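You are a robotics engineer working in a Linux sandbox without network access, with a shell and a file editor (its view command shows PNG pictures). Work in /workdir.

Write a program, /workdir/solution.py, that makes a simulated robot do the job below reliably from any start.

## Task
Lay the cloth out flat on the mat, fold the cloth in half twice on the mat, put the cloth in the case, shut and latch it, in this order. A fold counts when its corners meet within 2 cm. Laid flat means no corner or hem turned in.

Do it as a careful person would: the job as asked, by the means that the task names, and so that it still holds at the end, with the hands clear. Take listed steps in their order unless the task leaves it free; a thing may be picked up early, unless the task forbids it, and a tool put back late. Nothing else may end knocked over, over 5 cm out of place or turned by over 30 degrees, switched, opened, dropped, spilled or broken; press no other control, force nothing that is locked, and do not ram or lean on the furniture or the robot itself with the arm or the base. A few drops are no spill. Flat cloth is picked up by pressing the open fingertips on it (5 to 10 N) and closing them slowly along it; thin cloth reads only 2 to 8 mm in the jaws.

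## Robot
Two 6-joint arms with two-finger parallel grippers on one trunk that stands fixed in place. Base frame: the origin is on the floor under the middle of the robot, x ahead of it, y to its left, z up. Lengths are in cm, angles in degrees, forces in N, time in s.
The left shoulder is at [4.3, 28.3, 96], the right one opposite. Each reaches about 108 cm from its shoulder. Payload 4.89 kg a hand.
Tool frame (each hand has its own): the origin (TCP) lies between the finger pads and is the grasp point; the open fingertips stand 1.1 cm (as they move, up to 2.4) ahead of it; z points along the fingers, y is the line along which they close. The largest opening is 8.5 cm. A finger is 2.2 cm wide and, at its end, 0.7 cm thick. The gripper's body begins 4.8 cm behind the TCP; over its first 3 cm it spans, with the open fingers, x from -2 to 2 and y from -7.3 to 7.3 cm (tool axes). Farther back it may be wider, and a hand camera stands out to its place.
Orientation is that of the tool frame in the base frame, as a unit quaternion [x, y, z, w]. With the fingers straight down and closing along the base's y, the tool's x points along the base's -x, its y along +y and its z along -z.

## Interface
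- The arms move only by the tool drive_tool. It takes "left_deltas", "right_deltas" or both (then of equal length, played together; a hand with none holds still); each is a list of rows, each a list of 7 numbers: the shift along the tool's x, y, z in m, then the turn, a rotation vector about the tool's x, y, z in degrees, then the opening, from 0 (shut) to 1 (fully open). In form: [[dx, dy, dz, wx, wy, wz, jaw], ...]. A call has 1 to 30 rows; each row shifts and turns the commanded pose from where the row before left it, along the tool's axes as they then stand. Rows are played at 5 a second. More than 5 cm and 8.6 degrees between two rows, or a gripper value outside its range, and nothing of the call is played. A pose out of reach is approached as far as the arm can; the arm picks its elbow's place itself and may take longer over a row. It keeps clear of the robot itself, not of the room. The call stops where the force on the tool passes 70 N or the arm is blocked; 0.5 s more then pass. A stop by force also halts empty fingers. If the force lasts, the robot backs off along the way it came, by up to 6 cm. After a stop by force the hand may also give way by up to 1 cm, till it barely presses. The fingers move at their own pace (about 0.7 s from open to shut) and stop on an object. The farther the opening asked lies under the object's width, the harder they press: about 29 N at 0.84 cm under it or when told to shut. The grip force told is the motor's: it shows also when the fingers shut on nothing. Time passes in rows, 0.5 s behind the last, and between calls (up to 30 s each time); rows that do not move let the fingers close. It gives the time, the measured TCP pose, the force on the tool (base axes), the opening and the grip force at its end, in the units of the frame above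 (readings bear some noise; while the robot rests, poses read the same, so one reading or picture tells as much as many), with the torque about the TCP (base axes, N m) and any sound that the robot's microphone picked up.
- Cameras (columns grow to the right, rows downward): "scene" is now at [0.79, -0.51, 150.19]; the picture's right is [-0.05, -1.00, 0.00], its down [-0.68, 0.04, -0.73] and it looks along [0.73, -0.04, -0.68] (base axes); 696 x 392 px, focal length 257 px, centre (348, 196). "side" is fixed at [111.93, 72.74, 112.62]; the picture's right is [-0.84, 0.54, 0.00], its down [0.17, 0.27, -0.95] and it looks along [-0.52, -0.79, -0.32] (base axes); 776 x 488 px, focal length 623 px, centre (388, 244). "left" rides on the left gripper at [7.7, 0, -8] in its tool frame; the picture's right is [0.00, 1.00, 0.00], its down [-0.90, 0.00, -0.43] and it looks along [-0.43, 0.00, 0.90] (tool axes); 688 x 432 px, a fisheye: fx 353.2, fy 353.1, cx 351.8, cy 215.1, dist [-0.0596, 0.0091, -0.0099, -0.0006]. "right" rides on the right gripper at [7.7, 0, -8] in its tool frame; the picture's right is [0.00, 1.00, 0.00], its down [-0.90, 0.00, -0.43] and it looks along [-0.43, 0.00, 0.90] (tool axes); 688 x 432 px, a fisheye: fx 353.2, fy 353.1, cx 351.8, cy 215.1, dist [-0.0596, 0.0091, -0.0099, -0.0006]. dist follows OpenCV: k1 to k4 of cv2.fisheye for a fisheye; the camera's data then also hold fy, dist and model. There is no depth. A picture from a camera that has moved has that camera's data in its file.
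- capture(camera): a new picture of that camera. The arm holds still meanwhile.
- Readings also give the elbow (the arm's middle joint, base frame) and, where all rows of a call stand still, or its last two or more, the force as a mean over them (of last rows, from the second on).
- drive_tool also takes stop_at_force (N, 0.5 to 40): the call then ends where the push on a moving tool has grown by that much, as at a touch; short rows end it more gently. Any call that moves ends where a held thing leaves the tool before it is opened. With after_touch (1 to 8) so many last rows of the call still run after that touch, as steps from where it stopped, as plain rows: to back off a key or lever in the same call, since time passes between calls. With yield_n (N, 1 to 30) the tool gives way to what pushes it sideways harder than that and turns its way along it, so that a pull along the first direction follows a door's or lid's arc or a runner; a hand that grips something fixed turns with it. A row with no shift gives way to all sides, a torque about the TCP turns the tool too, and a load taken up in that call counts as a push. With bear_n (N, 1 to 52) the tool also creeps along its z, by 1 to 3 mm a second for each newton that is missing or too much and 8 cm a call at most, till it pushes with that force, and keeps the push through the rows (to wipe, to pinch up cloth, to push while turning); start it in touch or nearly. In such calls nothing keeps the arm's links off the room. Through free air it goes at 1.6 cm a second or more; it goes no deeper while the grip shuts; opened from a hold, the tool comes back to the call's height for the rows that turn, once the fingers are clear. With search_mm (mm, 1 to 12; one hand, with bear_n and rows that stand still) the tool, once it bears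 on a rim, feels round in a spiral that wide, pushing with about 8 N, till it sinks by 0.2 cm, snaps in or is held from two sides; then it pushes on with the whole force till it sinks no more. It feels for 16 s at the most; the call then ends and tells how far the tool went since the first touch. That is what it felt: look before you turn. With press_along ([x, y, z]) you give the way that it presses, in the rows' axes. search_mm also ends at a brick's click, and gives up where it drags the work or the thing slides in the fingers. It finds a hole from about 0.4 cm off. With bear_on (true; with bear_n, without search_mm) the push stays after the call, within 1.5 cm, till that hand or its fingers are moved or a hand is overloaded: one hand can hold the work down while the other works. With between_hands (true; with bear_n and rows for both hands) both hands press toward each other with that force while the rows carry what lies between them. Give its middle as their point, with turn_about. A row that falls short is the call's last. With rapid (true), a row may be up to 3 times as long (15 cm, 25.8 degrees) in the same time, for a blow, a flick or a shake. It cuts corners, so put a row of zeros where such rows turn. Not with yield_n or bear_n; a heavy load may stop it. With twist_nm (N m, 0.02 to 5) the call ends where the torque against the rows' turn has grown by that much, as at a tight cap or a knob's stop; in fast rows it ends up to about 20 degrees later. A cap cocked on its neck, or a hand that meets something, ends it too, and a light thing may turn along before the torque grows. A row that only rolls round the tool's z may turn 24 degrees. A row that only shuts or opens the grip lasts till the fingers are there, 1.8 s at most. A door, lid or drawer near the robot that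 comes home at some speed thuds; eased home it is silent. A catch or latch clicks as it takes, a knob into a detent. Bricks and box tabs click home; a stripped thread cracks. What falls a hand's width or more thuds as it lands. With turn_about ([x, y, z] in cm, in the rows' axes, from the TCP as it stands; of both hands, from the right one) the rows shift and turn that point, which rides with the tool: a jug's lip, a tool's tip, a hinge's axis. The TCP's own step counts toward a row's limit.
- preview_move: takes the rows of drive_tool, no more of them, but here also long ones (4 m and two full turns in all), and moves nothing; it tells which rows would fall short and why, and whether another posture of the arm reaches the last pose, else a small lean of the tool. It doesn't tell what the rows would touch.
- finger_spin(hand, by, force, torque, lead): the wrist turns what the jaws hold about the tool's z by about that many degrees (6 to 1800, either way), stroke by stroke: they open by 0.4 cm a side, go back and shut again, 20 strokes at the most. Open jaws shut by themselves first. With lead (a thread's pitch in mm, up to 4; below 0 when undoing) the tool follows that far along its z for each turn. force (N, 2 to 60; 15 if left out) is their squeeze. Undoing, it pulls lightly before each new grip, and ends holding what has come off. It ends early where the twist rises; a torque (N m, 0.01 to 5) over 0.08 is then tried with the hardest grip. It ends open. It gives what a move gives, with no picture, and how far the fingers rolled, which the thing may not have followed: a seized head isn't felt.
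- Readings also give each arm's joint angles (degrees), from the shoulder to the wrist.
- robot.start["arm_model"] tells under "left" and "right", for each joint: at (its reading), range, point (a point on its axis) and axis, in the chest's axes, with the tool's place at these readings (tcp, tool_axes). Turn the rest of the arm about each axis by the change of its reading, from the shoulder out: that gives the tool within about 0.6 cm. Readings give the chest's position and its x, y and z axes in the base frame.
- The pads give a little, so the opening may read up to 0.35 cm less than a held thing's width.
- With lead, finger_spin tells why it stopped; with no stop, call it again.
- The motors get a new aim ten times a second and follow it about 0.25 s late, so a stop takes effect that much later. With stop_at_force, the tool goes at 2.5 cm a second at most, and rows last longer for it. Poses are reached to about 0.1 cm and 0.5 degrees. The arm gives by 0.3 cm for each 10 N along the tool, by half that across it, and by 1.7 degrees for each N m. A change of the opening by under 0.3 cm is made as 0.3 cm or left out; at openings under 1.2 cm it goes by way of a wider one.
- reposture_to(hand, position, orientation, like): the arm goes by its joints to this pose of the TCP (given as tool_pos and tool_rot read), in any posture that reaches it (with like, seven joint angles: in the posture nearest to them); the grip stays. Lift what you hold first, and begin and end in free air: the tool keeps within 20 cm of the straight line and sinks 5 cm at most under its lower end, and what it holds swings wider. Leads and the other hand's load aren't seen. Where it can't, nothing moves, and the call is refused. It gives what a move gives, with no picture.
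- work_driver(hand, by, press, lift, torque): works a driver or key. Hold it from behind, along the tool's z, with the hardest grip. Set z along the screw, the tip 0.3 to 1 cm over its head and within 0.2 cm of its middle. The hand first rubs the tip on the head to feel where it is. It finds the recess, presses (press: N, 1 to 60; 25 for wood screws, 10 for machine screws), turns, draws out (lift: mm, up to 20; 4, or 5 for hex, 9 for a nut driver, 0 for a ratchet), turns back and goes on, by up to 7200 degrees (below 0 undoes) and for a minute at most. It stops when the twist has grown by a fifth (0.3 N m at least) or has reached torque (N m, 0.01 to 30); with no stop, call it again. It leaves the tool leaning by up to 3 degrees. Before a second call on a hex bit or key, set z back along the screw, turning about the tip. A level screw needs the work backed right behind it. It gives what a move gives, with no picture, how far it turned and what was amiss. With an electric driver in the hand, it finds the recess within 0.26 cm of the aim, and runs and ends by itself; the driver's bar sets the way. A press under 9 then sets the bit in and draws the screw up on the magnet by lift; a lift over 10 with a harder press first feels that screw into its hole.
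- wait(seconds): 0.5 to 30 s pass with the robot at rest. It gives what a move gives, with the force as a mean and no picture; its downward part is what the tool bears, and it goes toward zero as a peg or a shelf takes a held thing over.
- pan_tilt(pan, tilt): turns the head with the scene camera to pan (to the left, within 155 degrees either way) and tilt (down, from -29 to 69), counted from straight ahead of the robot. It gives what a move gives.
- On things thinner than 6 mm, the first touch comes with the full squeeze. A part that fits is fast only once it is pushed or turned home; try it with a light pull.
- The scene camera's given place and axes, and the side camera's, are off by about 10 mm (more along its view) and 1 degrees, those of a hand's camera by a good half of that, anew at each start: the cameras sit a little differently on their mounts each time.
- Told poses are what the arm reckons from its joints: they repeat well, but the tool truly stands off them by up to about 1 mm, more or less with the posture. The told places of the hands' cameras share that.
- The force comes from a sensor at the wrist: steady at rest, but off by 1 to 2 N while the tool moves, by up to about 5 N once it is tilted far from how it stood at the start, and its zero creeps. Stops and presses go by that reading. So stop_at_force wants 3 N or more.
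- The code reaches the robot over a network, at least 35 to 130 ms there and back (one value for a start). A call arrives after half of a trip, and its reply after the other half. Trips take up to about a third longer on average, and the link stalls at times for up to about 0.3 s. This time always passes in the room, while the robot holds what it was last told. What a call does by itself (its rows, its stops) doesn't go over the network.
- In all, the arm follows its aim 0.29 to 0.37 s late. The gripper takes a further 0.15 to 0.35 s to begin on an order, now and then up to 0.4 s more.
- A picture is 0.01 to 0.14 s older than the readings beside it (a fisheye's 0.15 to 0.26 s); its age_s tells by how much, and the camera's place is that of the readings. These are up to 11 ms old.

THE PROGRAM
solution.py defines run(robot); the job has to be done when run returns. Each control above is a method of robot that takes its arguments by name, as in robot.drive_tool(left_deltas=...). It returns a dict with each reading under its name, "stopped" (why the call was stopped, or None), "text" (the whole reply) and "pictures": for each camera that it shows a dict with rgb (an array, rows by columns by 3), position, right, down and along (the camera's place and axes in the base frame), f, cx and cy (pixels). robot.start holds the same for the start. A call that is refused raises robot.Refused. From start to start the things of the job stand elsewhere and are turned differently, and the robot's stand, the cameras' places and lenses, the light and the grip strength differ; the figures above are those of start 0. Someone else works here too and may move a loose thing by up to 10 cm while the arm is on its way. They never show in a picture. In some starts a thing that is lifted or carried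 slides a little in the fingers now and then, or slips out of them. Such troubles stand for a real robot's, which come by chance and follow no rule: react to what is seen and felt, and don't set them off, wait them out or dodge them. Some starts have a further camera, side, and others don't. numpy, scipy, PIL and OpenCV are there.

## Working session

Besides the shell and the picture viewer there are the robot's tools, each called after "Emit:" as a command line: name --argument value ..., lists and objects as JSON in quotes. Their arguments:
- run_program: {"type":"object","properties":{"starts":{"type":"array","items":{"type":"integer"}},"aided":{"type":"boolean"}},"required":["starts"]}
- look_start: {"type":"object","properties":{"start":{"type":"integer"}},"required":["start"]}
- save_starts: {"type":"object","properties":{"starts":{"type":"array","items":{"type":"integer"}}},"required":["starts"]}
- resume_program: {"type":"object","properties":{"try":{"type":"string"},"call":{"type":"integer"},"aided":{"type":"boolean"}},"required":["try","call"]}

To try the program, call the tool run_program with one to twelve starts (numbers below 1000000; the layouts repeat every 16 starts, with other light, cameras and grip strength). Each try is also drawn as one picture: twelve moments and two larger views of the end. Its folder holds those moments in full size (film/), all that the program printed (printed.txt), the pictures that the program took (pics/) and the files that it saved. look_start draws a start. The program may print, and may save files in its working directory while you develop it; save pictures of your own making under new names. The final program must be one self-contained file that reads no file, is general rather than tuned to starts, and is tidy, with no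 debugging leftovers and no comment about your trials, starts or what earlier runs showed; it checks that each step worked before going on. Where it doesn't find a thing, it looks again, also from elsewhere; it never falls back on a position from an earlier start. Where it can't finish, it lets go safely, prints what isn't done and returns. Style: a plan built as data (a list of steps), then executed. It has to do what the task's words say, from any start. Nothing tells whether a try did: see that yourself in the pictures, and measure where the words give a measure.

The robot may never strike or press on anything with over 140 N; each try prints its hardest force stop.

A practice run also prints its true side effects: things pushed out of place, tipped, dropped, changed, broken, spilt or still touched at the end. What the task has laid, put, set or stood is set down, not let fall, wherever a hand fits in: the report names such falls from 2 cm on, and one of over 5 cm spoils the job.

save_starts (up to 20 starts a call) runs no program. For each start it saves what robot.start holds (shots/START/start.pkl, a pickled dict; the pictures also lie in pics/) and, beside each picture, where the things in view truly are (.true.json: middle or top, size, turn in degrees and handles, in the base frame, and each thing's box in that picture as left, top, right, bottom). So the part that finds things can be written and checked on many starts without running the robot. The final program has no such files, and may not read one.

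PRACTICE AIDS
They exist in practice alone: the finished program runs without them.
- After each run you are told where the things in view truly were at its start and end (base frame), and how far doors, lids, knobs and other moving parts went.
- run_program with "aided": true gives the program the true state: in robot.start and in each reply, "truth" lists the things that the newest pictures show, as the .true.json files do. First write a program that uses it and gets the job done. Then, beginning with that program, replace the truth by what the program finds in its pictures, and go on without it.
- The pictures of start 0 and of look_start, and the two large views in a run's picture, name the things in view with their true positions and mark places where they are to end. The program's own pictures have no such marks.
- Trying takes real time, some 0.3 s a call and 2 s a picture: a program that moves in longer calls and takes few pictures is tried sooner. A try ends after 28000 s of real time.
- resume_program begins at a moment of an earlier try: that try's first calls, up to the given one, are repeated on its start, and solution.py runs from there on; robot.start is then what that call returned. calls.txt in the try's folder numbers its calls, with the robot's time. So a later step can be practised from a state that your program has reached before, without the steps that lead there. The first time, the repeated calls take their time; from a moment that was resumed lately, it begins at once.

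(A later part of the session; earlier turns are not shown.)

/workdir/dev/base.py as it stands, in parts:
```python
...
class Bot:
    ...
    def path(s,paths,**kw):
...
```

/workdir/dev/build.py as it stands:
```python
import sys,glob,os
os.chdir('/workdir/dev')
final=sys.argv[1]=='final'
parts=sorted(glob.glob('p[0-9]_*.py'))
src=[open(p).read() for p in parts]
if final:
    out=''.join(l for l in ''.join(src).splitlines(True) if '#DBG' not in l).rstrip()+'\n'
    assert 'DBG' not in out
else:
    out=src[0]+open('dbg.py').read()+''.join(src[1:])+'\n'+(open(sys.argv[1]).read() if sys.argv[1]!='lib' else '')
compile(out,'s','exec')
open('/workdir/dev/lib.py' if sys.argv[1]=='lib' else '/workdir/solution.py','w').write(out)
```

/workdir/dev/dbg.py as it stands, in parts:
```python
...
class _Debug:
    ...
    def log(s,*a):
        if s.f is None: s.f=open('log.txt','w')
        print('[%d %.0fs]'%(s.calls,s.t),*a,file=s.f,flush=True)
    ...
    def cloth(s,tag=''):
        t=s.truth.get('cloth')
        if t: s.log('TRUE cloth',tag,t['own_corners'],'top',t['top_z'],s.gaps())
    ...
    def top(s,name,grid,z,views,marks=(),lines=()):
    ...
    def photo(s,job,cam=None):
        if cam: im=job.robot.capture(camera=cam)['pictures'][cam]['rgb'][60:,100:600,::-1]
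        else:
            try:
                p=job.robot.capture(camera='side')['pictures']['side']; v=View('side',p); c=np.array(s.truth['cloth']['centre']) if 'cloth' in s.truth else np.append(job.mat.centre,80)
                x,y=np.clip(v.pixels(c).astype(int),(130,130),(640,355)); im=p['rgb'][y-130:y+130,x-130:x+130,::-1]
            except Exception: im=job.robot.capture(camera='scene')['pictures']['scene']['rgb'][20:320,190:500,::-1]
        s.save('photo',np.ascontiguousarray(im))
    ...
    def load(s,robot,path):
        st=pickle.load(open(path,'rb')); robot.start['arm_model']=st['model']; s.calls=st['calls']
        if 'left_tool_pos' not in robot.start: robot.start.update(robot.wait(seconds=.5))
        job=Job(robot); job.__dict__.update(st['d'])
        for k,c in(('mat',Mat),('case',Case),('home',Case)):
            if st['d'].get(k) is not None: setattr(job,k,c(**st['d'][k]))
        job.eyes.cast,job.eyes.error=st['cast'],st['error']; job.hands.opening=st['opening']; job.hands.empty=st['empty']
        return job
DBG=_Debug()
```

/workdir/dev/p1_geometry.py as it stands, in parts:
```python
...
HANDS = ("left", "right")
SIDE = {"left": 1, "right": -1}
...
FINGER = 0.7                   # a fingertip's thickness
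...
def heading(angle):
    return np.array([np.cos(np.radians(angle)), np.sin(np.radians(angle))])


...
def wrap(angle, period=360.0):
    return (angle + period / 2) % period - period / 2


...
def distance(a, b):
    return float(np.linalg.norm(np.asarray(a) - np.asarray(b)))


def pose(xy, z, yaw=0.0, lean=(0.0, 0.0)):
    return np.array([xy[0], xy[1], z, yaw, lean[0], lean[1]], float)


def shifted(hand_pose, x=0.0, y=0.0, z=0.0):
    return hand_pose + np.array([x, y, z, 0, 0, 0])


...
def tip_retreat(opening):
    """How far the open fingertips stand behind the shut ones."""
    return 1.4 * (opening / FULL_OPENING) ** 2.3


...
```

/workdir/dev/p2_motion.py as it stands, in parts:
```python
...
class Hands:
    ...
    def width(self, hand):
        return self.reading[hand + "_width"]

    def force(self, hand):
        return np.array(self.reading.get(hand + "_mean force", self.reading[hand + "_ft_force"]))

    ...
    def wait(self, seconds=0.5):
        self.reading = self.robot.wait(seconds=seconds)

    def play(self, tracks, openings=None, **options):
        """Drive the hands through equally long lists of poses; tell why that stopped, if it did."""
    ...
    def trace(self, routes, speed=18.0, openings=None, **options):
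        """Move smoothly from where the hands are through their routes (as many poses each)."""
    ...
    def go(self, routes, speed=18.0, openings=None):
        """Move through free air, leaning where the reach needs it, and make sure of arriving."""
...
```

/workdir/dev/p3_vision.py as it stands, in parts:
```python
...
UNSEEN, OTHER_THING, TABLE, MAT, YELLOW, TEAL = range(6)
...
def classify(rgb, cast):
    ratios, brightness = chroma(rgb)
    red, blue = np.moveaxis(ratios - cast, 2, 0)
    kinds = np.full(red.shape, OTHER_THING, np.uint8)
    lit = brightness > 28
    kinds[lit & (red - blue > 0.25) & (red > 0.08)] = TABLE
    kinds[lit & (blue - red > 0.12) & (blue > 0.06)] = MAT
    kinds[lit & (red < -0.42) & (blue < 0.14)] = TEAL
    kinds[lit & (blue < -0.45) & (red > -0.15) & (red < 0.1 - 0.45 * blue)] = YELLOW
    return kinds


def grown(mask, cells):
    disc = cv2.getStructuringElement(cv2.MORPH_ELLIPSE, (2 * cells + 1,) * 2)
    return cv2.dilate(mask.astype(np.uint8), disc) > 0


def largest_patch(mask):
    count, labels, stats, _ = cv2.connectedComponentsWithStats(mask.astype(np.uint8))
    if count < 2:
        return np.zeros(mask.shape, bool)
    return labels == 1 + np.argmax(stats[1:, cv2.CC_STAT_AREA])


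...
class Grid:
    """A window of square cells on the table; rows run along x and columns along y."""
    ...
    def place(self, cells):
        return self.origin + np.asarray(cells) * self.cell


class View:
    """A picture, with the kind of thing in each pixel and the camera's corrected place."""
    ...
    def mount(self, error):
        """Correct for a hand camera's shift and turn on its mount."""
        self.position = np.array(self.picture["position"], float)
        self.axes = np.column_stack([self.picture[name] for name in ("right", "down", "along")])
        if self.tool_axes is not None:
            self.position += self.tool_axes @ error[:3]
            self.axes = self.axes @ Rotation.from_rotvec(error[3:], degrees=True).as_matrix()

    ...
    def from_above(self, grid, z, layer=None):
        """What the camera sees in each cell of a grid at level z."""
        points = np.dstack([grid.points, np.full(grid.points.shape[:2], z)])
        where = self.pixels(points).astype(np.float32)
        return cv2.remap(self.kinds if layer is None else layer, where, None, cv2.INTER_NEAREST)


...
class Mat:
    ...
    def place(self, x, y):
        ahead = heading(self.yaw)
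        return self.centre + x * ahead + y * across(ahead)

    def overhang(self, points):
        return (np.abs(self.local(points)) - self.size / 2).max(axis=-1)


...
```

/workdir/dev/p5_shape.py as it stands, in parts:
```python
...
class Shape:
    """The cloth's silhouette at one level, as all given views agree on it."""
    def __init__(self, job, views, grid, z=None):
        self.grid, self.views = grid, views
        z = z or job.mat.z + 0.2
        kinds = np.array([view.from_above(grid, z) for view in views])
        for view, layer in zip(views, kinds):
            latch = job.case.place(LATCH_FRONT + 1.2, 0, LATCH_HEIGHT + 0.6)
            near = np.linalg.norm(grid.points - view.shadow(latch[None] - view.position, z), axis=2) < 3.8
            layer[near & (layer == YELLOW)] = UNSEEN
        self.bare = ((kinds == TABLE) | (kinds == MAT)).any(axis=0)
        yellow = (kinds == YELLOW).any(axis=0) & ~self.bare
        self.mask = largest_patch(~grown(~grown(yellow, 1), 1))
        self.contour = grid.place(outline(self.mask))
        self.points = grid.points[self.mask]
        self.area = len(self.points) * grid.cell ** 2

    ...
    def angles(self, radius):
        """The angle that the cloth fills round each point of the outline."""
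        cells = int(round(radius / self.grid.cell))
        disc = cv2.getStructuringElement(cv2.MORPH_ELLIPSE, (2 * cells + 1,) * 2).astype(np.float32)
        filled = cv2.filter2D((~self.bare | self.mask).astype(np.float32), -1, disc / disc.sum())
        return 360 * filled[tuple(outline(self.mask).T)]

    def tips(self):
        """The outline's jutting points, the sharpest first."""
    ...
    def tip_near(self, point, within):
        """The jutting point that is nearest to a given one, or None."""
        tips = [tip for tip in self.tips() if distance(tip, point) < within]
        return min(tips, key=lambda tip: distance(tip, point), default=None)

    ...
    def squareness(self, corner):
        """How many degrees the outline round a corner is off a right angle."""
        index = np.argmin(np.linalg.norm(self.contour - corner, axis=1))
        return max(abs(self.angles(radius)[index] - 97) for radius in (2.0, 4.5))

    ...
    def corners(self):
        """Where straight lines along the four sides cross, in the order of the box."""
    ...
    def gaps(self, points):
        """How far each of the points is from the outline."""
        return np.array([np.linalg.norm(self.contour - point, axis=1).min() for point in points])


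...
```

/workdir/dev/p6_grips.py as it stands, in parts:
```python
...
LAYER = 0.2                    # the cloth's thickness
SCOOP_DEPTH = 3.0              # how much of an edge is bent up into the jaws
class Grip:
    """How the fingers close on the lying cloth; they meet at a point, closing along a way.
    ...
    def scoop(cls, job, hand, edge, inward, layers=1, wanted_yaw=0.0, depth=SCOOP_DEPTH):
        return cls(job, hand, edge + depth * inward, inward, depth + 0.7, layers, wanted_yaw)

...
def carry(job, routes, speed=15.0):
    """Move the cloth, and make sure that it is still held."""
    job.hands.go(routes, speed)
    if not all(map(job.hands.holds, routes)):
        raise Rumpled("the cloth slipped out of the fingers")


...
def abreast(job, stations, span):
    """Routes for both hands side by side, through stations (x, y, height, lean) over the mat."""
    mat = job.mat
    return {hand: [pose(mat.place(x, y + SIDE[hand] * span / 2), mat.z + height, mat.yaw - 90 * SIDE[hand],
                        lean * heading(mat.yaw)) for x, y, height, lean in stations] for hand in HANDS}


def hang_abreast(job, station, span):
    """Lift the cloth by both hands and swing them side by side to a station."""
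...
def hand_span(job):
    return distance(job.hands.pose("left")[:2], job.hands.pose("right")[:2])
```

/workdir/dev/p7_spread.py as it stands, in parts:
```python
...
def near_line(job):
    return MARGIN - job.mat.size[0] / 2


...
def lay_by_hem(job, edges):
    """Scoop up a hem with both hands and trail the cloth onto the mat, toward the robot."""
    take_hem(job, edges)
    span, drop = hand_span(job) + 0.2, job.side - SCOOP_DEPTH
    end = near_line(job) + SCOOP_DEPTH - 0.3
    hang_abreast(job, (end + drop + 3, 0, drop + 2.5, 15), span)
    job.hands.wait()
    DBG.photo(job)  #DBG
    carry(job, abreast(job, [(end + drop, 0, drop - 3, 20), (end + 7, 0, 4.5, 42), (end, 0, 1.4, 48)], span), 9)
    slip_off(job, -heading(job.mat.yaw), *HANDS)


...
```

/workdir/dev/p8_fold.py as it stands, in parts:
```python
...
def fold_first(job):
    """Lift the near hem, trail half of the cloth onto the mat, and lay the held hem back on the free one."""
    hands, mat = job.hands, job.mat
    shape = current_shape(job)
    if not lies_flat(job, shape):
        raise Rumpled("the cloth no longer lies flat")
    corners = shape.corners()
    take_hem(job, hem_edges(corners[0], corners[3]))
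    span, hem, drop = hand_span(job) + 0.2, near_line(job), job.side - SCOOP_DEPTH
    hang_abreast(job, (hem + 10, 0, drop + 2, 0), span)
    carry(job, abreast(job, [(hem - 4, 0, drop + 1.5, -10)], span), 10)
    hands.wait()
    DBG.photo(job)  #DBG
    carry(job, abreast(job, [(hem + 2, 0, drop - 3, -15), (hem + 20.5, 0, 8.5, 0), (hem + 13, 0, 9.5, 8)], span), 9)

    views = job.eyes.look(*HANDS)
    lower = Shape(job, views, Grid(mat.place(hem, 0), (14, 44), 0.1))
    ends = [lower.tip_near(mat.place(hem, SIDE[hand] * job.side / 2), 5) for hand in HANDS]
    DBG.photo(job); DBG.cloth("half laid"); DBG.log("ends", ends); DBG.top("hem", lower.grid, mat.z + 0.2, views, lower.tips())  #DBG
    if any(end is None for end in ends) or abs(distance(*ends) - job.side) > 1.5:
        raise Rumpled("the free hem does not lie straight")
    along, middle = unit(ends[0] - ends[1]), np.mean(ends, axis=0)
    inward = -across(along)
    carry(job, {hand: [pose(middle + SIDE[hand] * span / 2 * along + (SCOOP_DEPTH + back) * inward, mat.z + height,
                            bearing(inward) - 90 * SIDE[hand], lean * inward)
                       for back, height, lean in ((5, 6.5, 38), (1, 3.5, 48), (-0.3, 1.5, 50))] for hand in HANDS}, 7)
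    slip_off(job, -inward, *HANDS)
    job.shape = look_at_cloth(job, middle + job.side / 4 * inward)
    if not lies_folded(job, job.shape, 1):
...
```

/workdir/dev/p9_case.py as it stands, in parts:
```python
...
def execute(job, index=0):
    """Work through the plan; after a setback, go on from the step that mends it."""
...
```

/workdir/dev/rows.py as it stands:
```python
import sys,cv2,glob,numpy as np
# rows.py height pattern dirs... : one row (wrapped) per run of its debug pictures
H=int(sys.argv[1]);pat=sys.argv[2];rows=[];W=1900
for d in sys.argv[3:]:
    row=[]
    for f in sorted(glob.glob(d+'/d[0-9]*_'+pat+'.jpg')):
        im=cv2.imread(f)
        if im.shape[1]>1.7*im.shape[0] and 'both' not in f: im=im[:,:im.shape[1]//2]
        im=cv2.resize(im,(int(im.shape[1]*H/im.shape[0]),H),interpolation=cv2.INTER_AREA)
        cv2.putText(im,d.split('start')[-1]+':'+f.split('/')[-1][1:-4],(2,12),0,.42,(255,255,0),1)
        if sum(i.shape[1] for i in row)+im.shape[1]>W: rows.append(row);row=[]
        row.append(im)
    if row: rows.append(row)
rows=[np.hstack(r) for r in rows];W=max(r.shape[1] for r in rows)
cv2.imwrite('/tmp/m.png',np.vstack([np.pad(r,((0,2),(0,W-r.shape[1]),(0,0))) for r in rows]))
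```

View /tmp/m.png

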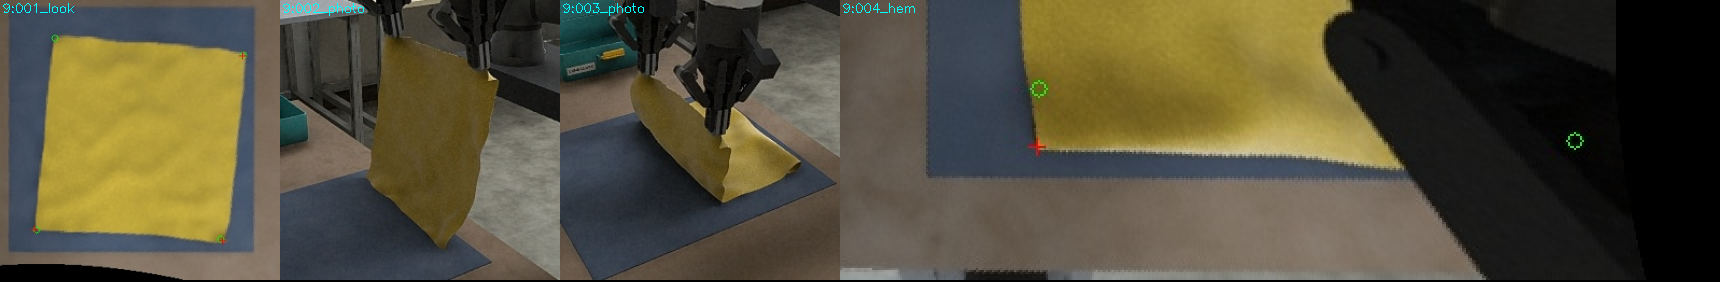

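```bash
cd /workdir/dev && python3 - <<'E'
def sub(f,a,b,n=1):
    s=open(f).read(); assert a in s,(f,a); open(f,'w').write(s.replace(a,b,n))
sub('p8_fold.py','''    carry(job, abreast(job, [(hem - 4, 0, drop + 1.5, -10)], span), 10)
    hands.wait()
    DBG.photo(job)  #DBG
    carry(job, abreast(job, [(hem + 2, 0, drop - 3, -15), (hem + 20.5, 0, 8.5, 0), (hem + 13, 0, 9.5, 8)], span), 9)
''','''    carry(job, abreast(job, [(hem - 7, 0, drop + 1.5, -20)], span), 10)
    DBG.photo(job); DBG.cloth("hanging")  #DBG
    carry(job, abreast(job, [(hem + 6, 0, drop - 3, -25)], span), 9)
    DBG.photo(job); DBG.cloth("touched")  #DBG
    carry(job, abreast(job, [(hem + 20.5, 0, 8.5, 0), (hem + 13, 0, 9.5, 8)], span), 9)
''')
sub('p8_fold.py','DBG.top("hem",','DBG.top("hemboth",')
E
cat > e31.py <<'E'


def run(robot):
    job=DBG.load(DBG.wrap(robot),'/workdir/runs/036_start9/state_3_472.pkl'); DBG.most=1
    execute(job,3)
E
python3 build.py e31.py
```

```text
(no output)
```

Emit:
resume_program --try "036_start9" --call 472 --aided true

```text
start 9: the program ran to its end; ended at 880 s after 30 calls; force stops 0; side effects: none; picture: runs/037_start9/film.png
truly, at the start (base frame, cm): cloth middle [74.1, 30.3, 75.8], its own corners [[79.9, 36.4, 74.1], [78.1, 28.0, 74.1], [64.4, 23.9, 74.1], [77.8, 30.4, 77.0]], 24% lying open; mat top [81.0, 0.0, 74.2], turned -90.0 degrees; case top [87.2, -32.0, 74.4], turned 165.0 degrees; case lid middle [83.7, -44.7, 88.7], turned to 112.0 degrees (shut 0.0, open 112.0); case middle [87.3, -31.6, 76.9], turned 165.0 degrees; case latch middle [90.2, -21.1, 78.4], turned to 75.0 degrees (shut 0.0, open 75.0)
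truly, at the end (base frame, cm): cloth middle [78.0, -0.5, 74.7], its own corners [[81.2, -14.4, 74.3], [76.2, -12.3, 77.1], [76.6, 13.6, 75.2], [79.9, 12.5, 74.3]], 39% lying open; mat top [81.0, 0.0, 74.2], turned -90.0 degrees; case top [76.0, -45.0, 74.4], turned 180.0 degrees; case latch middle [76.0, -33.7, 78.4], turned to 75.0 degrees (shut 0.0, open 75.0)
truly, parts that move: case lid turns from 0 (shut) to 112 (open) degrees: 112 at the start, 112 to 112 on the way, 112 at the end; case latch turns from 0 (shut) to 75 (open) degrees: 75 at the start, 75 to 75 on the way, 75 at the end
Setback in 'fold the cloth once': the free hem does not lie straight.
```

```bash
cd /workdir/runs; cut -c1-230 037_start9/log.txt | grep -v "  view\|saved\|drive"; python3 ../dev/rows.py 280 '*' 037_start9
```

```text
[472 0s] STEP fold the cloth once
[480 838s] TRUE cloth look [[91.7, -16.0, 74.4], [65.4, -12.8, 75.8], [66.8, 13.5, 74.9], [94.1, 10.9, 74.3]] top 75.8 d01,12,23,30,02,13=[26.5 26.4 27.4 27.  38.6 37.3] open 0.99
[480 838s] area 746
[480 838s] flat? [27.44 27.27 26.79 27.27] [38.86 38.05] gaps [0.11 0.62 0.49 0.41] hem 0.57 over -1.5
[484 845s]   edge left [66.9 10.6] -0.32
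[484 845s]   edge right [ 65.5 -10.6] -0.41
[486 850s]   landed [(np.float64(0.01), [0.07, 0.12, 0.01]), (np.float64(0.02), [-0.11, 0.12, 0.0])]
[488 854s] GRIP [('left', 1, 3.7, array([69.5, 10.4]), 0.16, True), ('right', 1, 3.7, array([ 68.1, -10.8]), 0.16, True)]
[491 861s] TRUE cloth hanging [[60.7, -14.3, 74.2], [59.2, -12.7, 101.4], [59.5, 13.3, 98.8], [63.6, 12.0, 74.3]] top 101.4 d01,12,23,30,02,13=[27.3 26.1 24.9 26.5 37.  36.9] open 0.20
[493 863s] TRUE cloth touched [[63.1, -14.5, 74.3], [72.3, -12.7, 96.9], [72.8, 13.1, 94.6], [63.0, 11.5, 74.5]] top 96.9 d01,12,23,30,02,13=[24.5 25.9 22.4 26.  35.6 34.3] open 0.35
[498 868s] TRUE cloth half laid [[63.5, -14.2, 74.3], [78.1, -12.7, 85.6], [79.5, 13.5, 83.2], [64.7, 11.9, 75.3]] top 85.6 d01,12,23,30,02,13=[18.5 26.3 16.9 26.1 33.2 29.8] open 0.62
[498 868s] ends [array([64.04, 11.36]), None]
[498 868s] TROUBLE the free hem does not lie straight
```

View /tmp/m.png

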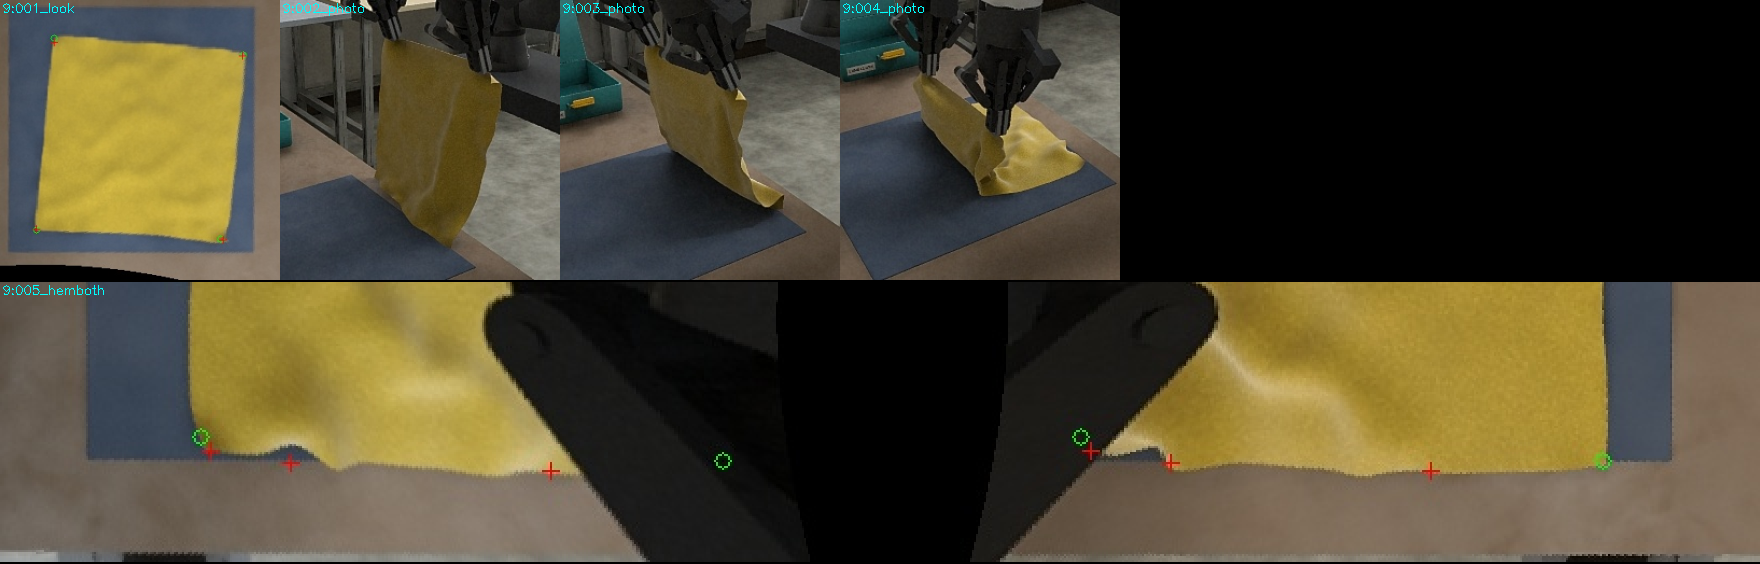

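```bash
cd /workdir/dev && ls ../runs/037_start9/pics | tail -12; python3 build.py lib; cat > /tmp/t.py <<'E'
import sys; sys.path.insert(0,'/workdir/dev')
from lib import *
import glob
st=pickle.load(open('/workdir/runs/036_start9/state_3_472.pkl','rb'))
pal=np.array([[0,0,0],[90,90,90],[60,100,160],[200,80,30],[0,230,255],[150,160,0]],np.uint8)
out=[]
for cam in HANDS:
    f=sorted(glob.glob('/workdir/runs/037_start9/pics/*_%s.*g'%cam))[-1]; im=cv2.imread(f); k=classify(im[:,:,::-1],st['cast'][cam])
    out.append(np.hstack([im,pal[k]]))
cv2.imwrite('/tmp/m.png',np.vstack(out))
E
python3 /tmp/t.py
```

```text
548_right.json
548_right.png
555_side.json
555_side.png
557_side.json
557_side.png
560_left.json
560_left.png
561_right.json
561_right.png
562_side.json
562_side.png
```

View /tmp/m.png

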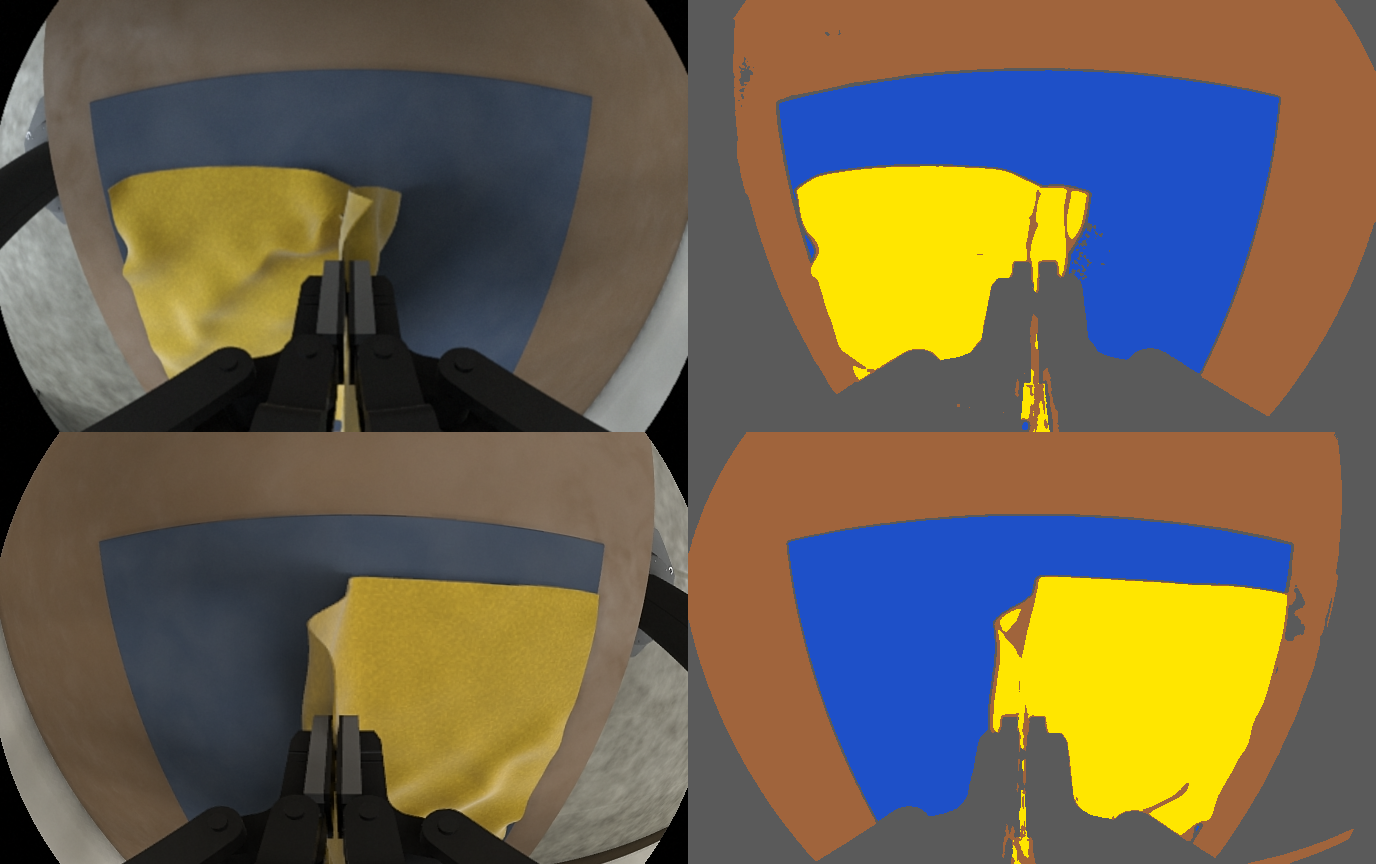

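```bash
cd /workdir/dev && cat > /tmp/s.py <<'E'
def sub(f,a,b,n=1):
    s=open(f).read(); assert a in s,(f,a); open(f,'w').write(s.replace(a,b,n))
E
python3 - <<'E'
exec(open('/tmp/s.py').read())
sub('p3_vision.py','''    kinds[lit & (blue < -0.45) & (red > -0.15) & (red < 0.1 - 0.45 * blue)] = YELLOW
''','''    kinds[lit & (blue < -0.45) & (red > -0.15) & (red < 0.1 - 0.45 * blue)] = YELLOW
    kinds[(kinds == TABLE) & ~grown(~grown(kinds != TABLE, 3), 3)] = OTHER_THING    # streaks of sheen on the cloth
''')
sub('p5_shape.py','''        self.bare = ((kinds == TABLE) | (kinds == MAT)).any(axis=0)
        yellow = (kinds == YELLOW).any(axis=0) & ~self.bare
        self.mask = largest_patch(~grown(~grown(yellow, 1), 1))
''','''        kinds[(kinds == TABLE) & (job.mat.overhang(grid.points) < -1)] = OTHER_THING
        self.bare = ((kinds == TABLE) | (kinds == MAT)).any(axis=0)
        yellow = (kinds == YELLOW).any(axis=0) & ~self.bare
        streak = int(np.ceil(0.4 / grid.cell))
        self.mask = largest_patch(~grown(~grown(yellow, streak), streak) & ~self.bare)
''')
sub('p8_fold.py','''    span, hem, drop = hand_span(job) + 0.2, near_line(job), job.side - SCOOP_DEPTH
    hang_abreast(job, (hem + 10, 0, drop + 2, 0), span)
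    carry(job, abreast(job, [(hem - 7, 0, drop + 1.5, -20)], span), 10)
''','''    span, hem = hand_span(job) + 0.2, near_line(job)
    hang_abreast(job, (hem + 10, 0, job.side + 2, 0), span)
    carry(job, abreast(job, [(hem - 7, 0, job.side + 1.5, -20)], span), 10)
''')
sub('p8_fold.py','''[(hem + 6, 0, drop - 3, -25)]''','''[(hem - 5, 0, job.side - 0.5, -25), (hem + 7, 0, job.side - 5, -25)]''')
sub('p8_fold.py','''(hem + 20.5, 0, 8.5, 0)''','''(hem + 22, 0, 8, 0)''')
sub('p7_spread.py','''    span, drop = hand_span(job) + 0.2, job.side - SCOOP_DEPTH
    end = near_line(job) + SCOOP_DEPTH - 0.3
    hang_abreast(job, (end + drop + 3, 0, drop + 2.5, 15), span)
''','''    span, drop = hand_span(job) + 0.2, job.side - SCOOP_DEPTH
    end = near_line(job) + SCOOP_DEPTH - 0.3
    hang_abreast(job, (end + drop + 3, 0, job.side + 1, 20), span)
''')
sub('p7_spread.py','''[(end + drop, 0, drop - 3, 20),''','''[(end + drop - 4, 0, job.side - 5, 25),''')
E
python3 build.py e31.py
```

```text
(no output)
```

Emit:
resume_program --try "036_start9" --call 472 --aided true

```text
start 9: the program ran to its end; ended at 882 s after 30 calls; force stops 0; side effects: none; picture: runs/038_start9/film.png
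truly, at the start (base frame, cm): cloth middle [74.1, 30.3, 75.8], its own corners [[79.9, 36.4, 74.1], [78.1, 28.0, 74.1], [64.4, 23.9, 74.1], [77.8, 30.4, 77.0]], 24% lying open; mat top [81.0, 0.0, 74.2], turned -90.0 degrees; case top [87.2, -32.0, 74.4], turned 165.0 degrees; case lid middle [83.7, -44.7, 88.7], turned to 112.0 degrees (shut 0.0, open 112.0); case middle [87.3, -31.6, 76.9], turned 165.0 degrees; case latch middle [90.2, -21.1, 78.4], turned to 75.0 degrees (shut 0.0, open 75.0)
truly, at the end (base frame, cm): cloth middle [78.0, -0.7, 74.7], its own corners [[81.6, -14.7, 74.3], [76.0, -12.8, 77.0], [75.7, 13.0, 76.4], [79.6, 11.6, 74.2]], 38% lying open; mat top [81.0, 0.0, 74.2], turned -90.0 degrees; case top [76.0, -45.0, 74.4], turned 180.0 degrees; case latch middle [76.0, -33.7, 78.4], turned to 75.0 degrees (shut 0.0, open 75.0)
truly, parts that move: case lid turns from 0 (shut) to 112 (open) degrees: 112 at the start, 112 to 112 on the way, 112 at the end; case latch turns from 0 (shut) to 75 (open) degrees: 75 at the start, 75 to 75 on the way, 75 at the end
Setback in 'fold the cloth once': the free hem does not lie straight.
```

```bash
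cd /workdir/runs; cut -c1-230 038_start9/log.txt | grep -v "  view\|saved\|drive"; python3 ../dev/rows.py 280 '*' 038_start9
```

```text
[472 0s] STEP fold the cloth once
[480 838s] TRUE cloth look [[91.7, -16.0, 74.4], [65.4, -12.8, 75.8], [66.8, 13.5, 74.9], [94.1, 10.9, 74.3]] top 75.8 d01,12,23,30,02,13=[26.5 26.4 27.4 27.  38.6 37.3] open 0.99
[480 838s] area 752
[480 838s] flat? [27.52 27.41 26.92 27.33] [39.06 38.13] gaps [0.03 0.69 0.5  0.44] hem 0.47 over -1.5
[484 845s]   edge left [66.8 10.7] -0.27
[484 845s]   edge right [ 65.5 -10.6] -0.41
[486 850s]   landed [(np.float64(0.04), [0.03, 0.15, 0.02]), (np.float64(0.05), [-0.13, 0.14, 0.0])]
[488 855s] GRIP [('left', 1, 3.7, array([69.6, 10.5]), 0.16, True), ('right', 1, 3.7, array([ 68.1, -10.8]), 0.16, True)]
[491 861s] TRUE cloth hanging [[60.4, -14.4, 76.8], [59.2, -12.8, 104.2], [59.6, 13.3, 101.9], [57.9, 11.9, 76.6]] top 104.2 d01,12,23,30,02,13=[27.5 26.2 25.4 26.4 37.4 37.1] open 0.10
[493 864s] TRUE cloth touched [[63.6, -14.8, 74.3], [73.1, -12.9, 97.7], [73.5, 13.3, 95.2], [62.1, 11.0, 75.3]] top 97.7 d01,12,23,30,02,13=[25.3 26.3 23.  25.9 36.4 34.6] open 0.38
[498 869s] TRUE cloth half laid [[64.3, -14.9, 74.3], [78.4, -12.9, 85.4], [79.6, 13.5, 83.1], [63.6, 11.7, 75.5]] top 85.4 d01,12,23,30,02,13=[18.1 26.5 17.8 26.6 33.4 30.4] open 0.65
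[498 869s] ends [array([62.84, 11.36]), None]
[498 869s] TROUBLE the free hem does not lie straight
```

View /tmp/m.png

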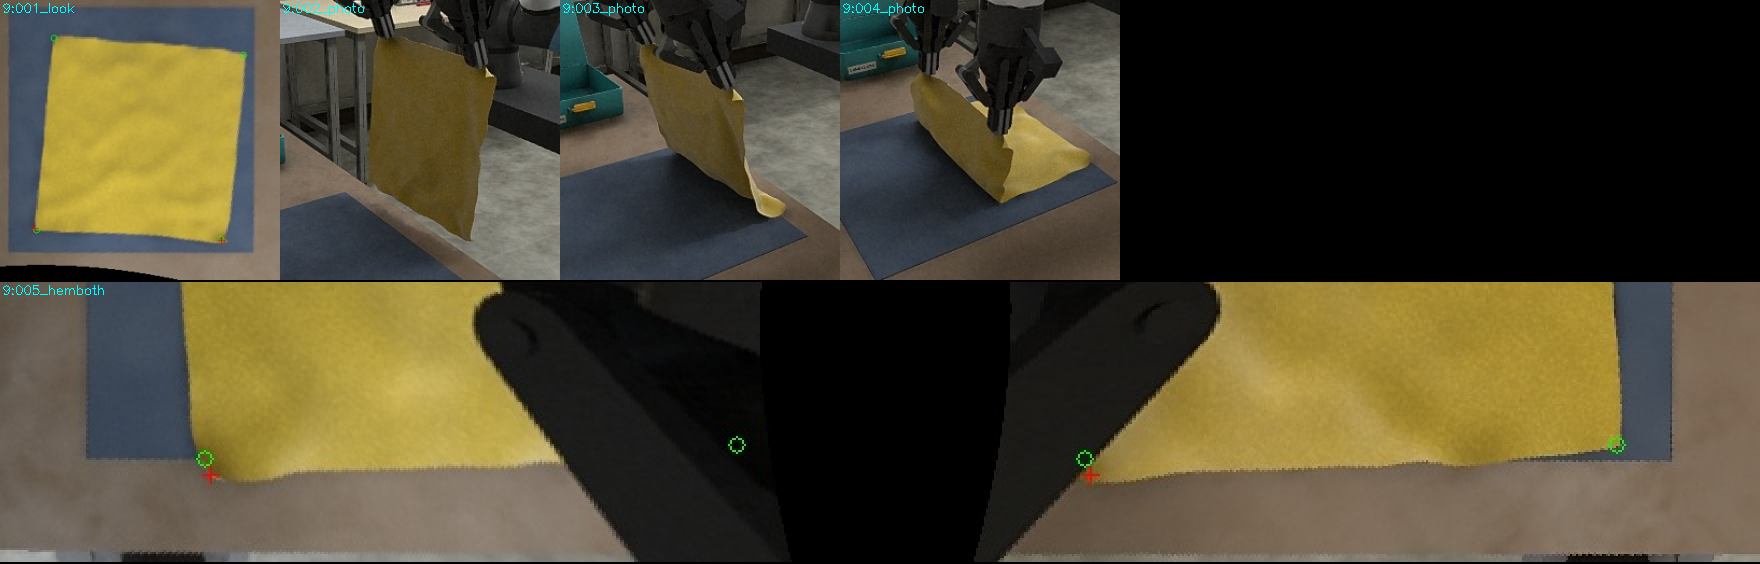

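```bash
cd /workdir/dev && python3 build.py lib; cat > off.py <<'E'
import sys; sys.path.insert(0,'/workdir/dev')
from lib import *
import glob,json
from types import SimpleNamespace
pal=np.array([[0,0,0],[90,90,90],[60,100,160],[200,80,30],[0,230,255],[150,160,0]],np.uint8)
def offjob(path):
    st=pickle.load(open(path,'rb')); j=SimpleNamespace(**st['d']); j.st=st
    for k,c in(('mat',Mat),('case',Case),('home',Case)):
        if st['d'].get(k) is not None: setattr(j,k,c(**st['d'][k]))
    return j
def offview(job,f):
    cam=f.split('_')[-1][:-4]; p=json.load(open(f[:-4]+'.json')); p['rgb']=cv2.imread(f)[:,:,::-1]
    A=np.column_stack([p[k] for k in('right','down','along')]); B=np.array([[0,1,0],[-.903,0,-.43],[-.43,0,.903]]).T
    v=View(cam,p,A@B.T if cam in HANDS else None); v.mount(job.st['error'][cam]); v.kinds=classify(p['rgb'],job.st['cast'][cam]); return v
E
cat > /tmp/t.py <<'E'
sys_=__import__('sys'); sys_.path.insert(0,'/workdir/dev')
from off import *
job=offjob('/workdir/runs/036_start9/state_3_472.pkl')
vs=[offview(job,sorted(glob.glob('/workdir/runs/038_start9/pics/*_%s.png'%c))[-1]) for c in HANDS]
g=Grid(job.mat.place(-15.5,0),(14,44),.1); s=Shape(job,vs,g)
print(s.tips())
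cv2.imwrite('/tmp/m.png',cv2.resize(np.vstack([pal[v.from_above(g,74.4)] for v in vs]+[pal[s.mask*4+s.bare*3]]),None,fx=2,fy=2))
E
python3 /tmp/t.py
```

```text
[array([62.79, 11.26])]
```

View /tmp/m.png

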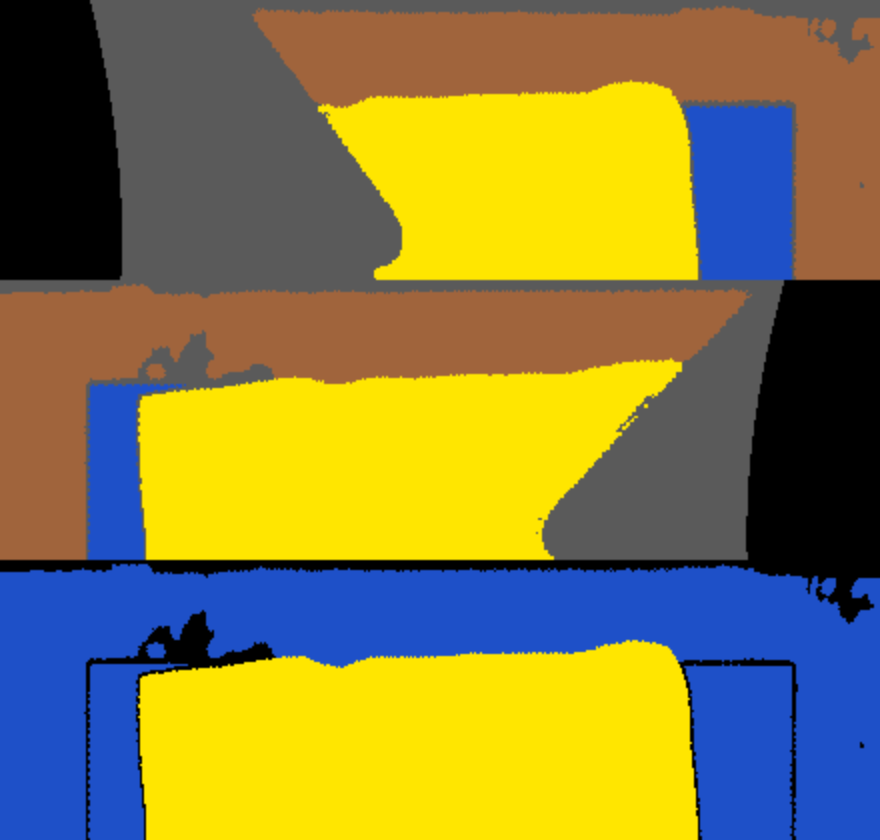

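```bash
cd /workdir/dev && python3 - <<'E'
exec(open('/tmp/s.py').read())
sub('p3_vision.py','(red - blue > 0.25) & (red > 0.08)','(red - blue > 0.18) & (red > 0.06)')
sub('p3_vision.py','''def largest_patch(''','''def thick(mask, cells):
    """The mask without its thin streaks."""
    return grown(~grown(~mask, cells), cells)


def largest_patch(''')
sub('p3_vision.py','''~grown(~grown(kinds != TABLE, 3), 3)''','''~thick(kinds == TABLE, 3)''')
sub('p5_shape.py','''        self.mask = largest_patch(~grown(~grown(yellow, streak), streak) & ~self.bare)
''','''        self.mask = largest_patch(~thick(~yellow, streak) & ~bare)
        self.hidden = thick(~bare & ~self.mask, streak)
''')
sub('p5_shape.py','self.bare = ((','bare = ((')
sub('p5_shape.py','& ~self.bare\n','& ~bare\n')
sub('p5_shape.py','(~self.bare | self.mask)','(self.hidden | self.mask)')
sub('p5_shape.py','[index] - 97)','[index] - 92)')
sub('p8_fold.py','''    ends = [lower.tip_near(mat.place(hem, SIDE[hand] * job.side / 2), 5) for hand in HANDS]
''','''    ends = lower.corners()[[0, 3]]
''')
sub('p8_fold.py','''    if any(end is None for end in ends) or abs(distance(*ends) - job.side) > 1.5:
''','''    if lower.gaps(ends).max() > 1.2 or abs(distance(*ends) - job.side) > 1.5:
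''')
sub('p8_fold.py','DBG.log("ends", ends)','DBG.log("ends", ends.ravel(), lower.gaps(ends))')
sub('p8_fold.py','[(hem - 7, 0, job.side + 1.5, -20)]','[(hem - 5, 0, job.side + 1.5, -20)]')
sub('p8_fold.py','[(hem - 5, 0, job.side - 0.5, -25), (hem + 7, 0, job.side - 5, -25)]','[(hem - 3, 0, job.side - 0.5, -25), (hem + 9, 0, job.side - 5, -25)]')
sub('p8_fold.py','(hem + 22, 0, 8, 0)','(hem + 23.5, 0, 8, 0)')
E
python3 build.py lib; python3 /tmp/t.py; python3 build.py e31.py
```

```text
[array([ 64.39, -15.04]), array([62.79, 11.26])]
Traceback (most recent call last):
  File "/tmp/t.py", line 7, in <module>
    cv2.imwrite('/tmp/m.png',cv2.resize(np.vstack([pal[v.from_above(g,74.4)] for v in vs]+[pal[s.mask*4+s.bare*3]]),None,fx=2,fy=2))
                                                                                                        ^^^^^^
AttributeError: 'Shape' object has no attribute 'bare'
```

Emit:
resume_program --try "036_start9" --call 472 --aided true

```text
start 9: the program ran to its end; ended at 882 s after 27 calls; force stops 0; side effects: none; picture: runs/039_start9/film.png
truly, at the start (base frame, cm): cloth middle [74.1, 30.3, 75.8], its own corners [[79.9, 36.4, 74.1], [78.1, 28.0, 74.1], [64.4, 23.9, 74.1], [77.8, 30.4, 77.0]], 24% lying open; mat top [81.0, 0.0, 74.2], turned -90.0 degrees; case top [87.2, -32.0, 74.4], turned 165.0 degrees; case lid middle [83.7, -44.7, 88.7], turned to 112.0 degrees (shut 0.0, open 112.0); case middle [87.3, -31.6, 76.9], turned 165.0 degrees; case latch middle [90.2, -21.1, 78.4], turned to 75.0 degrees (shut 0.0, open 75.0)
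truly, at the end (base frame, cm): cloth middle [75.2, 0.0, 75.6], its own corners [[81.1, -1.4, 74.9], [78.0, -1.4, 74.8], [78.6, 0.3, 74.3], [71.7, -0.6, 74.8]], 24% lying open; mat top [81.0, 0.0, 74.2], turned -90.0 degrees; case latch middle [76.0, -33.7, 78.4], turned to 75.0 degrees (shut 0.0, open 75.0)
truly, parts that move: case lid turns from 0 (shut) to 112 (open) degrees: 112 at the start, 112 to 112 on the way, 112 at the end; case latch turns from 0 (shut) to 75 (open) degrees: 75 at the start, 75 to 75 on the way, 75 at the end
Setback in 'fold the cloth once': the left hand did not get through (stopped in row 10 (left hand): the held thing left the tool; the commanded pose is now the measured one).
```

```bash
cd /workdir/runs; cut -c1-230 039_start9/log.txt | grep -v "  view\|saved\|drive"; python3 ../dev/rows.py 280 '*' 039_start9
```

```text
[472 0s] STEP fold the cloth once
[480 838s] TRUE cloth look [[91.7, -16.0, 74.4], [65.4, -12.8, 75.8], [66.8, 13.5, 74.9], [94.1, 10.9, 74.3]] top 75.8 d01,12,23,30,02,13=[26.5 26.4 27.4 27.  38.6 37.3] open 0.99
[480 838s] area 752
[480 838s] flat? [27.52 27.42 26.95 27.34] [39.11 38.11] gaps [0.07 0.56 0.56 0.51] hem 0.47 over -1.5
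[484 845s]   edge left [66.8 10.7] -0.28
[484 845s]   edge right [ 65.5 -10.6] -0.4
[486 850s]   landed [(np.float64(0.03), [0.03, 0.17, 0.01]), (np.float64(0.01), [-0.15, 0.15, -0.01])]
[488 853s] GRIP [('left', 1, 3.7, array([69.6, 10.5]), 0.12, True), ('right', 1, 3.7, array([ 68.1, -10.7]), 0.16, True)]
[491 860s] TRUE cloth hanging [[61.5, -15.6, 77.1], [61.2, -12.7, 104.4], [61.8, 13.2, 102.3], [60.5, 10.9, 75.8]] top 104.4 d01,12,23,30,02,13=[27.5 26.  26.6 26.6 38.3 37.1] open 0.08
[493 863s] TRUE cloth touched [[64.5, -15.7, 74.3], [75.1, -12.9, 97.8], [75.7, 13.1, 95.4], [62.6, 10.8, 75.5]] top 97.8 d01,12,23,30,02,13=[25.9 26.1 23.9 26.6 37.4 34.9] open 0.44
[494 865s] TROUBLE the left hand did not get through (stopped in row 10 (left hand): the held thing left the tool; the commanded pose is now the measured one)
```

View /tmp/m.png

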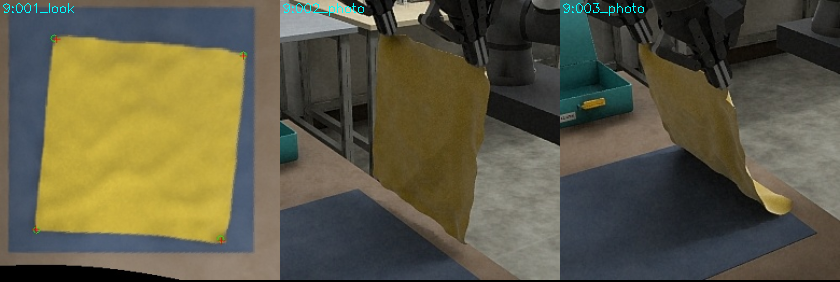

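```bash
cd /workdir/dev && grep -n "" ../runs/039_start9/calls.txt | sed -n '482,490p' | cut -c1-150; cat > e32.py <<'E'


def trial(robot,extra,force,depth=3.0,rows=12,most=11.5):
    job=DBG.load(DBG.wrap(robot),'/workdir/runs/036_start9/state_3_472.pkl'); DBG.calls=484; hands=job.hands; hands.opening=dict.fromkeys(HANDS,7.)
    edges={'left':(np.array([66.55,10.7]),heading(-3.5)),'right':(np.array([65.1,-10.6]),heading(-3.5))}
    grips={h:Grip.scoop(job,h,p,u,1,-90*SIDE[h],depth) for h,(p,u) in edges.items()}
    def stance(self,opening,e):
        retreat = tip_retreat(opening)
        tilt = min((self.layers * LAYER + e) / (opening + FINGER), np.radians(most))
        return pose(self.point - (opening / 2 - retreat * tilt) * self.way, self.z - retreat + (opening / 2 + FINGER) * tilt, self.yaw, self.lean + np.degrees(tilt) * self.way)
    first={h:stance(g,g.width,extra[h]) for h,g in grips.items()}
    hands.go({h:[shifted(s,z=3.5),shifted(s,z=.7)] for h,s in first.items()},openings={h:g.width for h,g in grips.items()})
    t0={h:np.array(hands.reading[h+'_ft_torque']) for h in HANDS}
    hands.play({h:[hands.pose(h)]*8 for h in HANDS},bear_n=force)
    print('landed',[(h,round(hands.pose(h)[2]-first[h][2],2),(hands.reading[h+'_ft_torque']-t0[h]).round(2),hands.force(h)) for h in HANDS])
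    shares=[*np.linspace(1,0,rows+1)[1:],0,0]
    op={h:[s*g.width for s in shares] for h,g in grips.items()}
    tr={h:[shifted(stance(g,o,extra[h]),z=hands.pose(h)[2]-first[h][2]) for o in op[h]] for h,g in grips.items()}
    hands.play(tr,op,bear_n=force)
    hands.trace({h:[shifted(hands.pose(h),z=1.5)] for h in HANDS},6)
    def snap():
        for h in HANDS: DBG.photo(job,h)
        print([hands.width(h) for h in HANDS],DBG.truth['cloth']['own_corners'])
    hands.wait(); snap()
    hands.go(abreast(job,[(-5,0,30,0)],hand_span(job))); hands.wait(); DBG.photo(job)
    k=np.array(DBG.truth['cloth']['own_corners']); print('hold L %.1f R %.1f'%(27-(hands.pose('left')[2]-k[3,2]),27-(hands.pose('right')[2]-k[0,2])),[hands.width(h) for h in HANDS])
def run(robot):
    t=robot.start['time_s']; print(t,time.time()%1000)
    trial(robot,{'left':-.04,'right':-.12},16)
E
python3 build.py e32.py
```

```text
482:482 845.7 s wait
483:483 845.8 s capture
484:484 845.9 s capture
485:485 847.6 s drive_tool
486:486 849.6 s drive_tool
487:487 852.2 s drive_tool
488:488 853.3 s drive_tool
489:489 856.9 s drive_tool
490:490 859.6 s drive_tool
```

Emit:
resume_program --try "039_start9" --call 484 --aided true

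```text
start 9: the program ran to its end; ended at 860 s after 10 calls; force stops 0; side effects: lc cloth is still touched; picture: runs/040_start9/film.png
truly, at the start (base frame, cm): cloth middle [74.1, 30.3, 75.8], its own corners [[79.9, 36.4, 74.1], [78.1, 28.0, 74.1], [64.4, 23.9, 74.1], [77.8, 30.4, 77.0]], 24% lying open; mat top [81.0, 0.0, 74.2], turned -90.0 degrees; case top [87.2, -32.0, 74.4], turned 165.0 degrees; case lid middle [83.7, -44.7, 88.7], turned to 112.0 degrees (shut 0.0, open 112.0); case middle [87.3, -31.6, 76.9], turned 165.0 degrees; case latch middle [90.2, -21.1, 78.4], turned to 75.0 degrees (shut 0.0, open 75.0)
truly, at the end (base frame, cm): cloth middle [76.4, -0.7, 93.4], its own corners [[74.5, -15.0, 81.1], [76.0, -9.4, 106.3], [76.1, 10.5, 106.1], [75.0, 11.7, 80.6]], 13% lying open; mat top [81.0, 0.0, 74.2], turned -90.0 degrees; case top [76.0, -45.0, 74.4], turned 180.0 degrees; case latch middle [76.0, -33.7, 78.4], turned to 75.0 degrees (shut 0.0, open 75.0)
truly, parts that move: case lid turns from 0 (shut) to 112 (open) degrees: 112 at the start, 112 to 112 on the way, 112 at the end; case latch turns from 0 (shut) to 75 (open) degrees: 75 at the start, 75 to 75 on the way, 75 at the end
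845.9 356.462256193161
landed [('left', np.float64(0.03), array([ 0.01,  0.36, -0.01]), array([-3.02,  1.92, 12.93])), ('right', np.float64(0.05), array([-0.07,  0.25,  0.  ]), array([-3.59, -0.68, 13.23]))]
[0.16, 0.24] [[91.4, -16.1, 74.4], [67.9, -9.4, 77.3], [69.2, 10.4, 77.0], [93.8, 11.0, 74.3]]
hold L 3.5 R 4.0 [0.16, 0.24]
```

```bash
cd /workdir/runs; python3 ../dev/rows.py 380 '*' 040_start9
```

```text
(no output)
```

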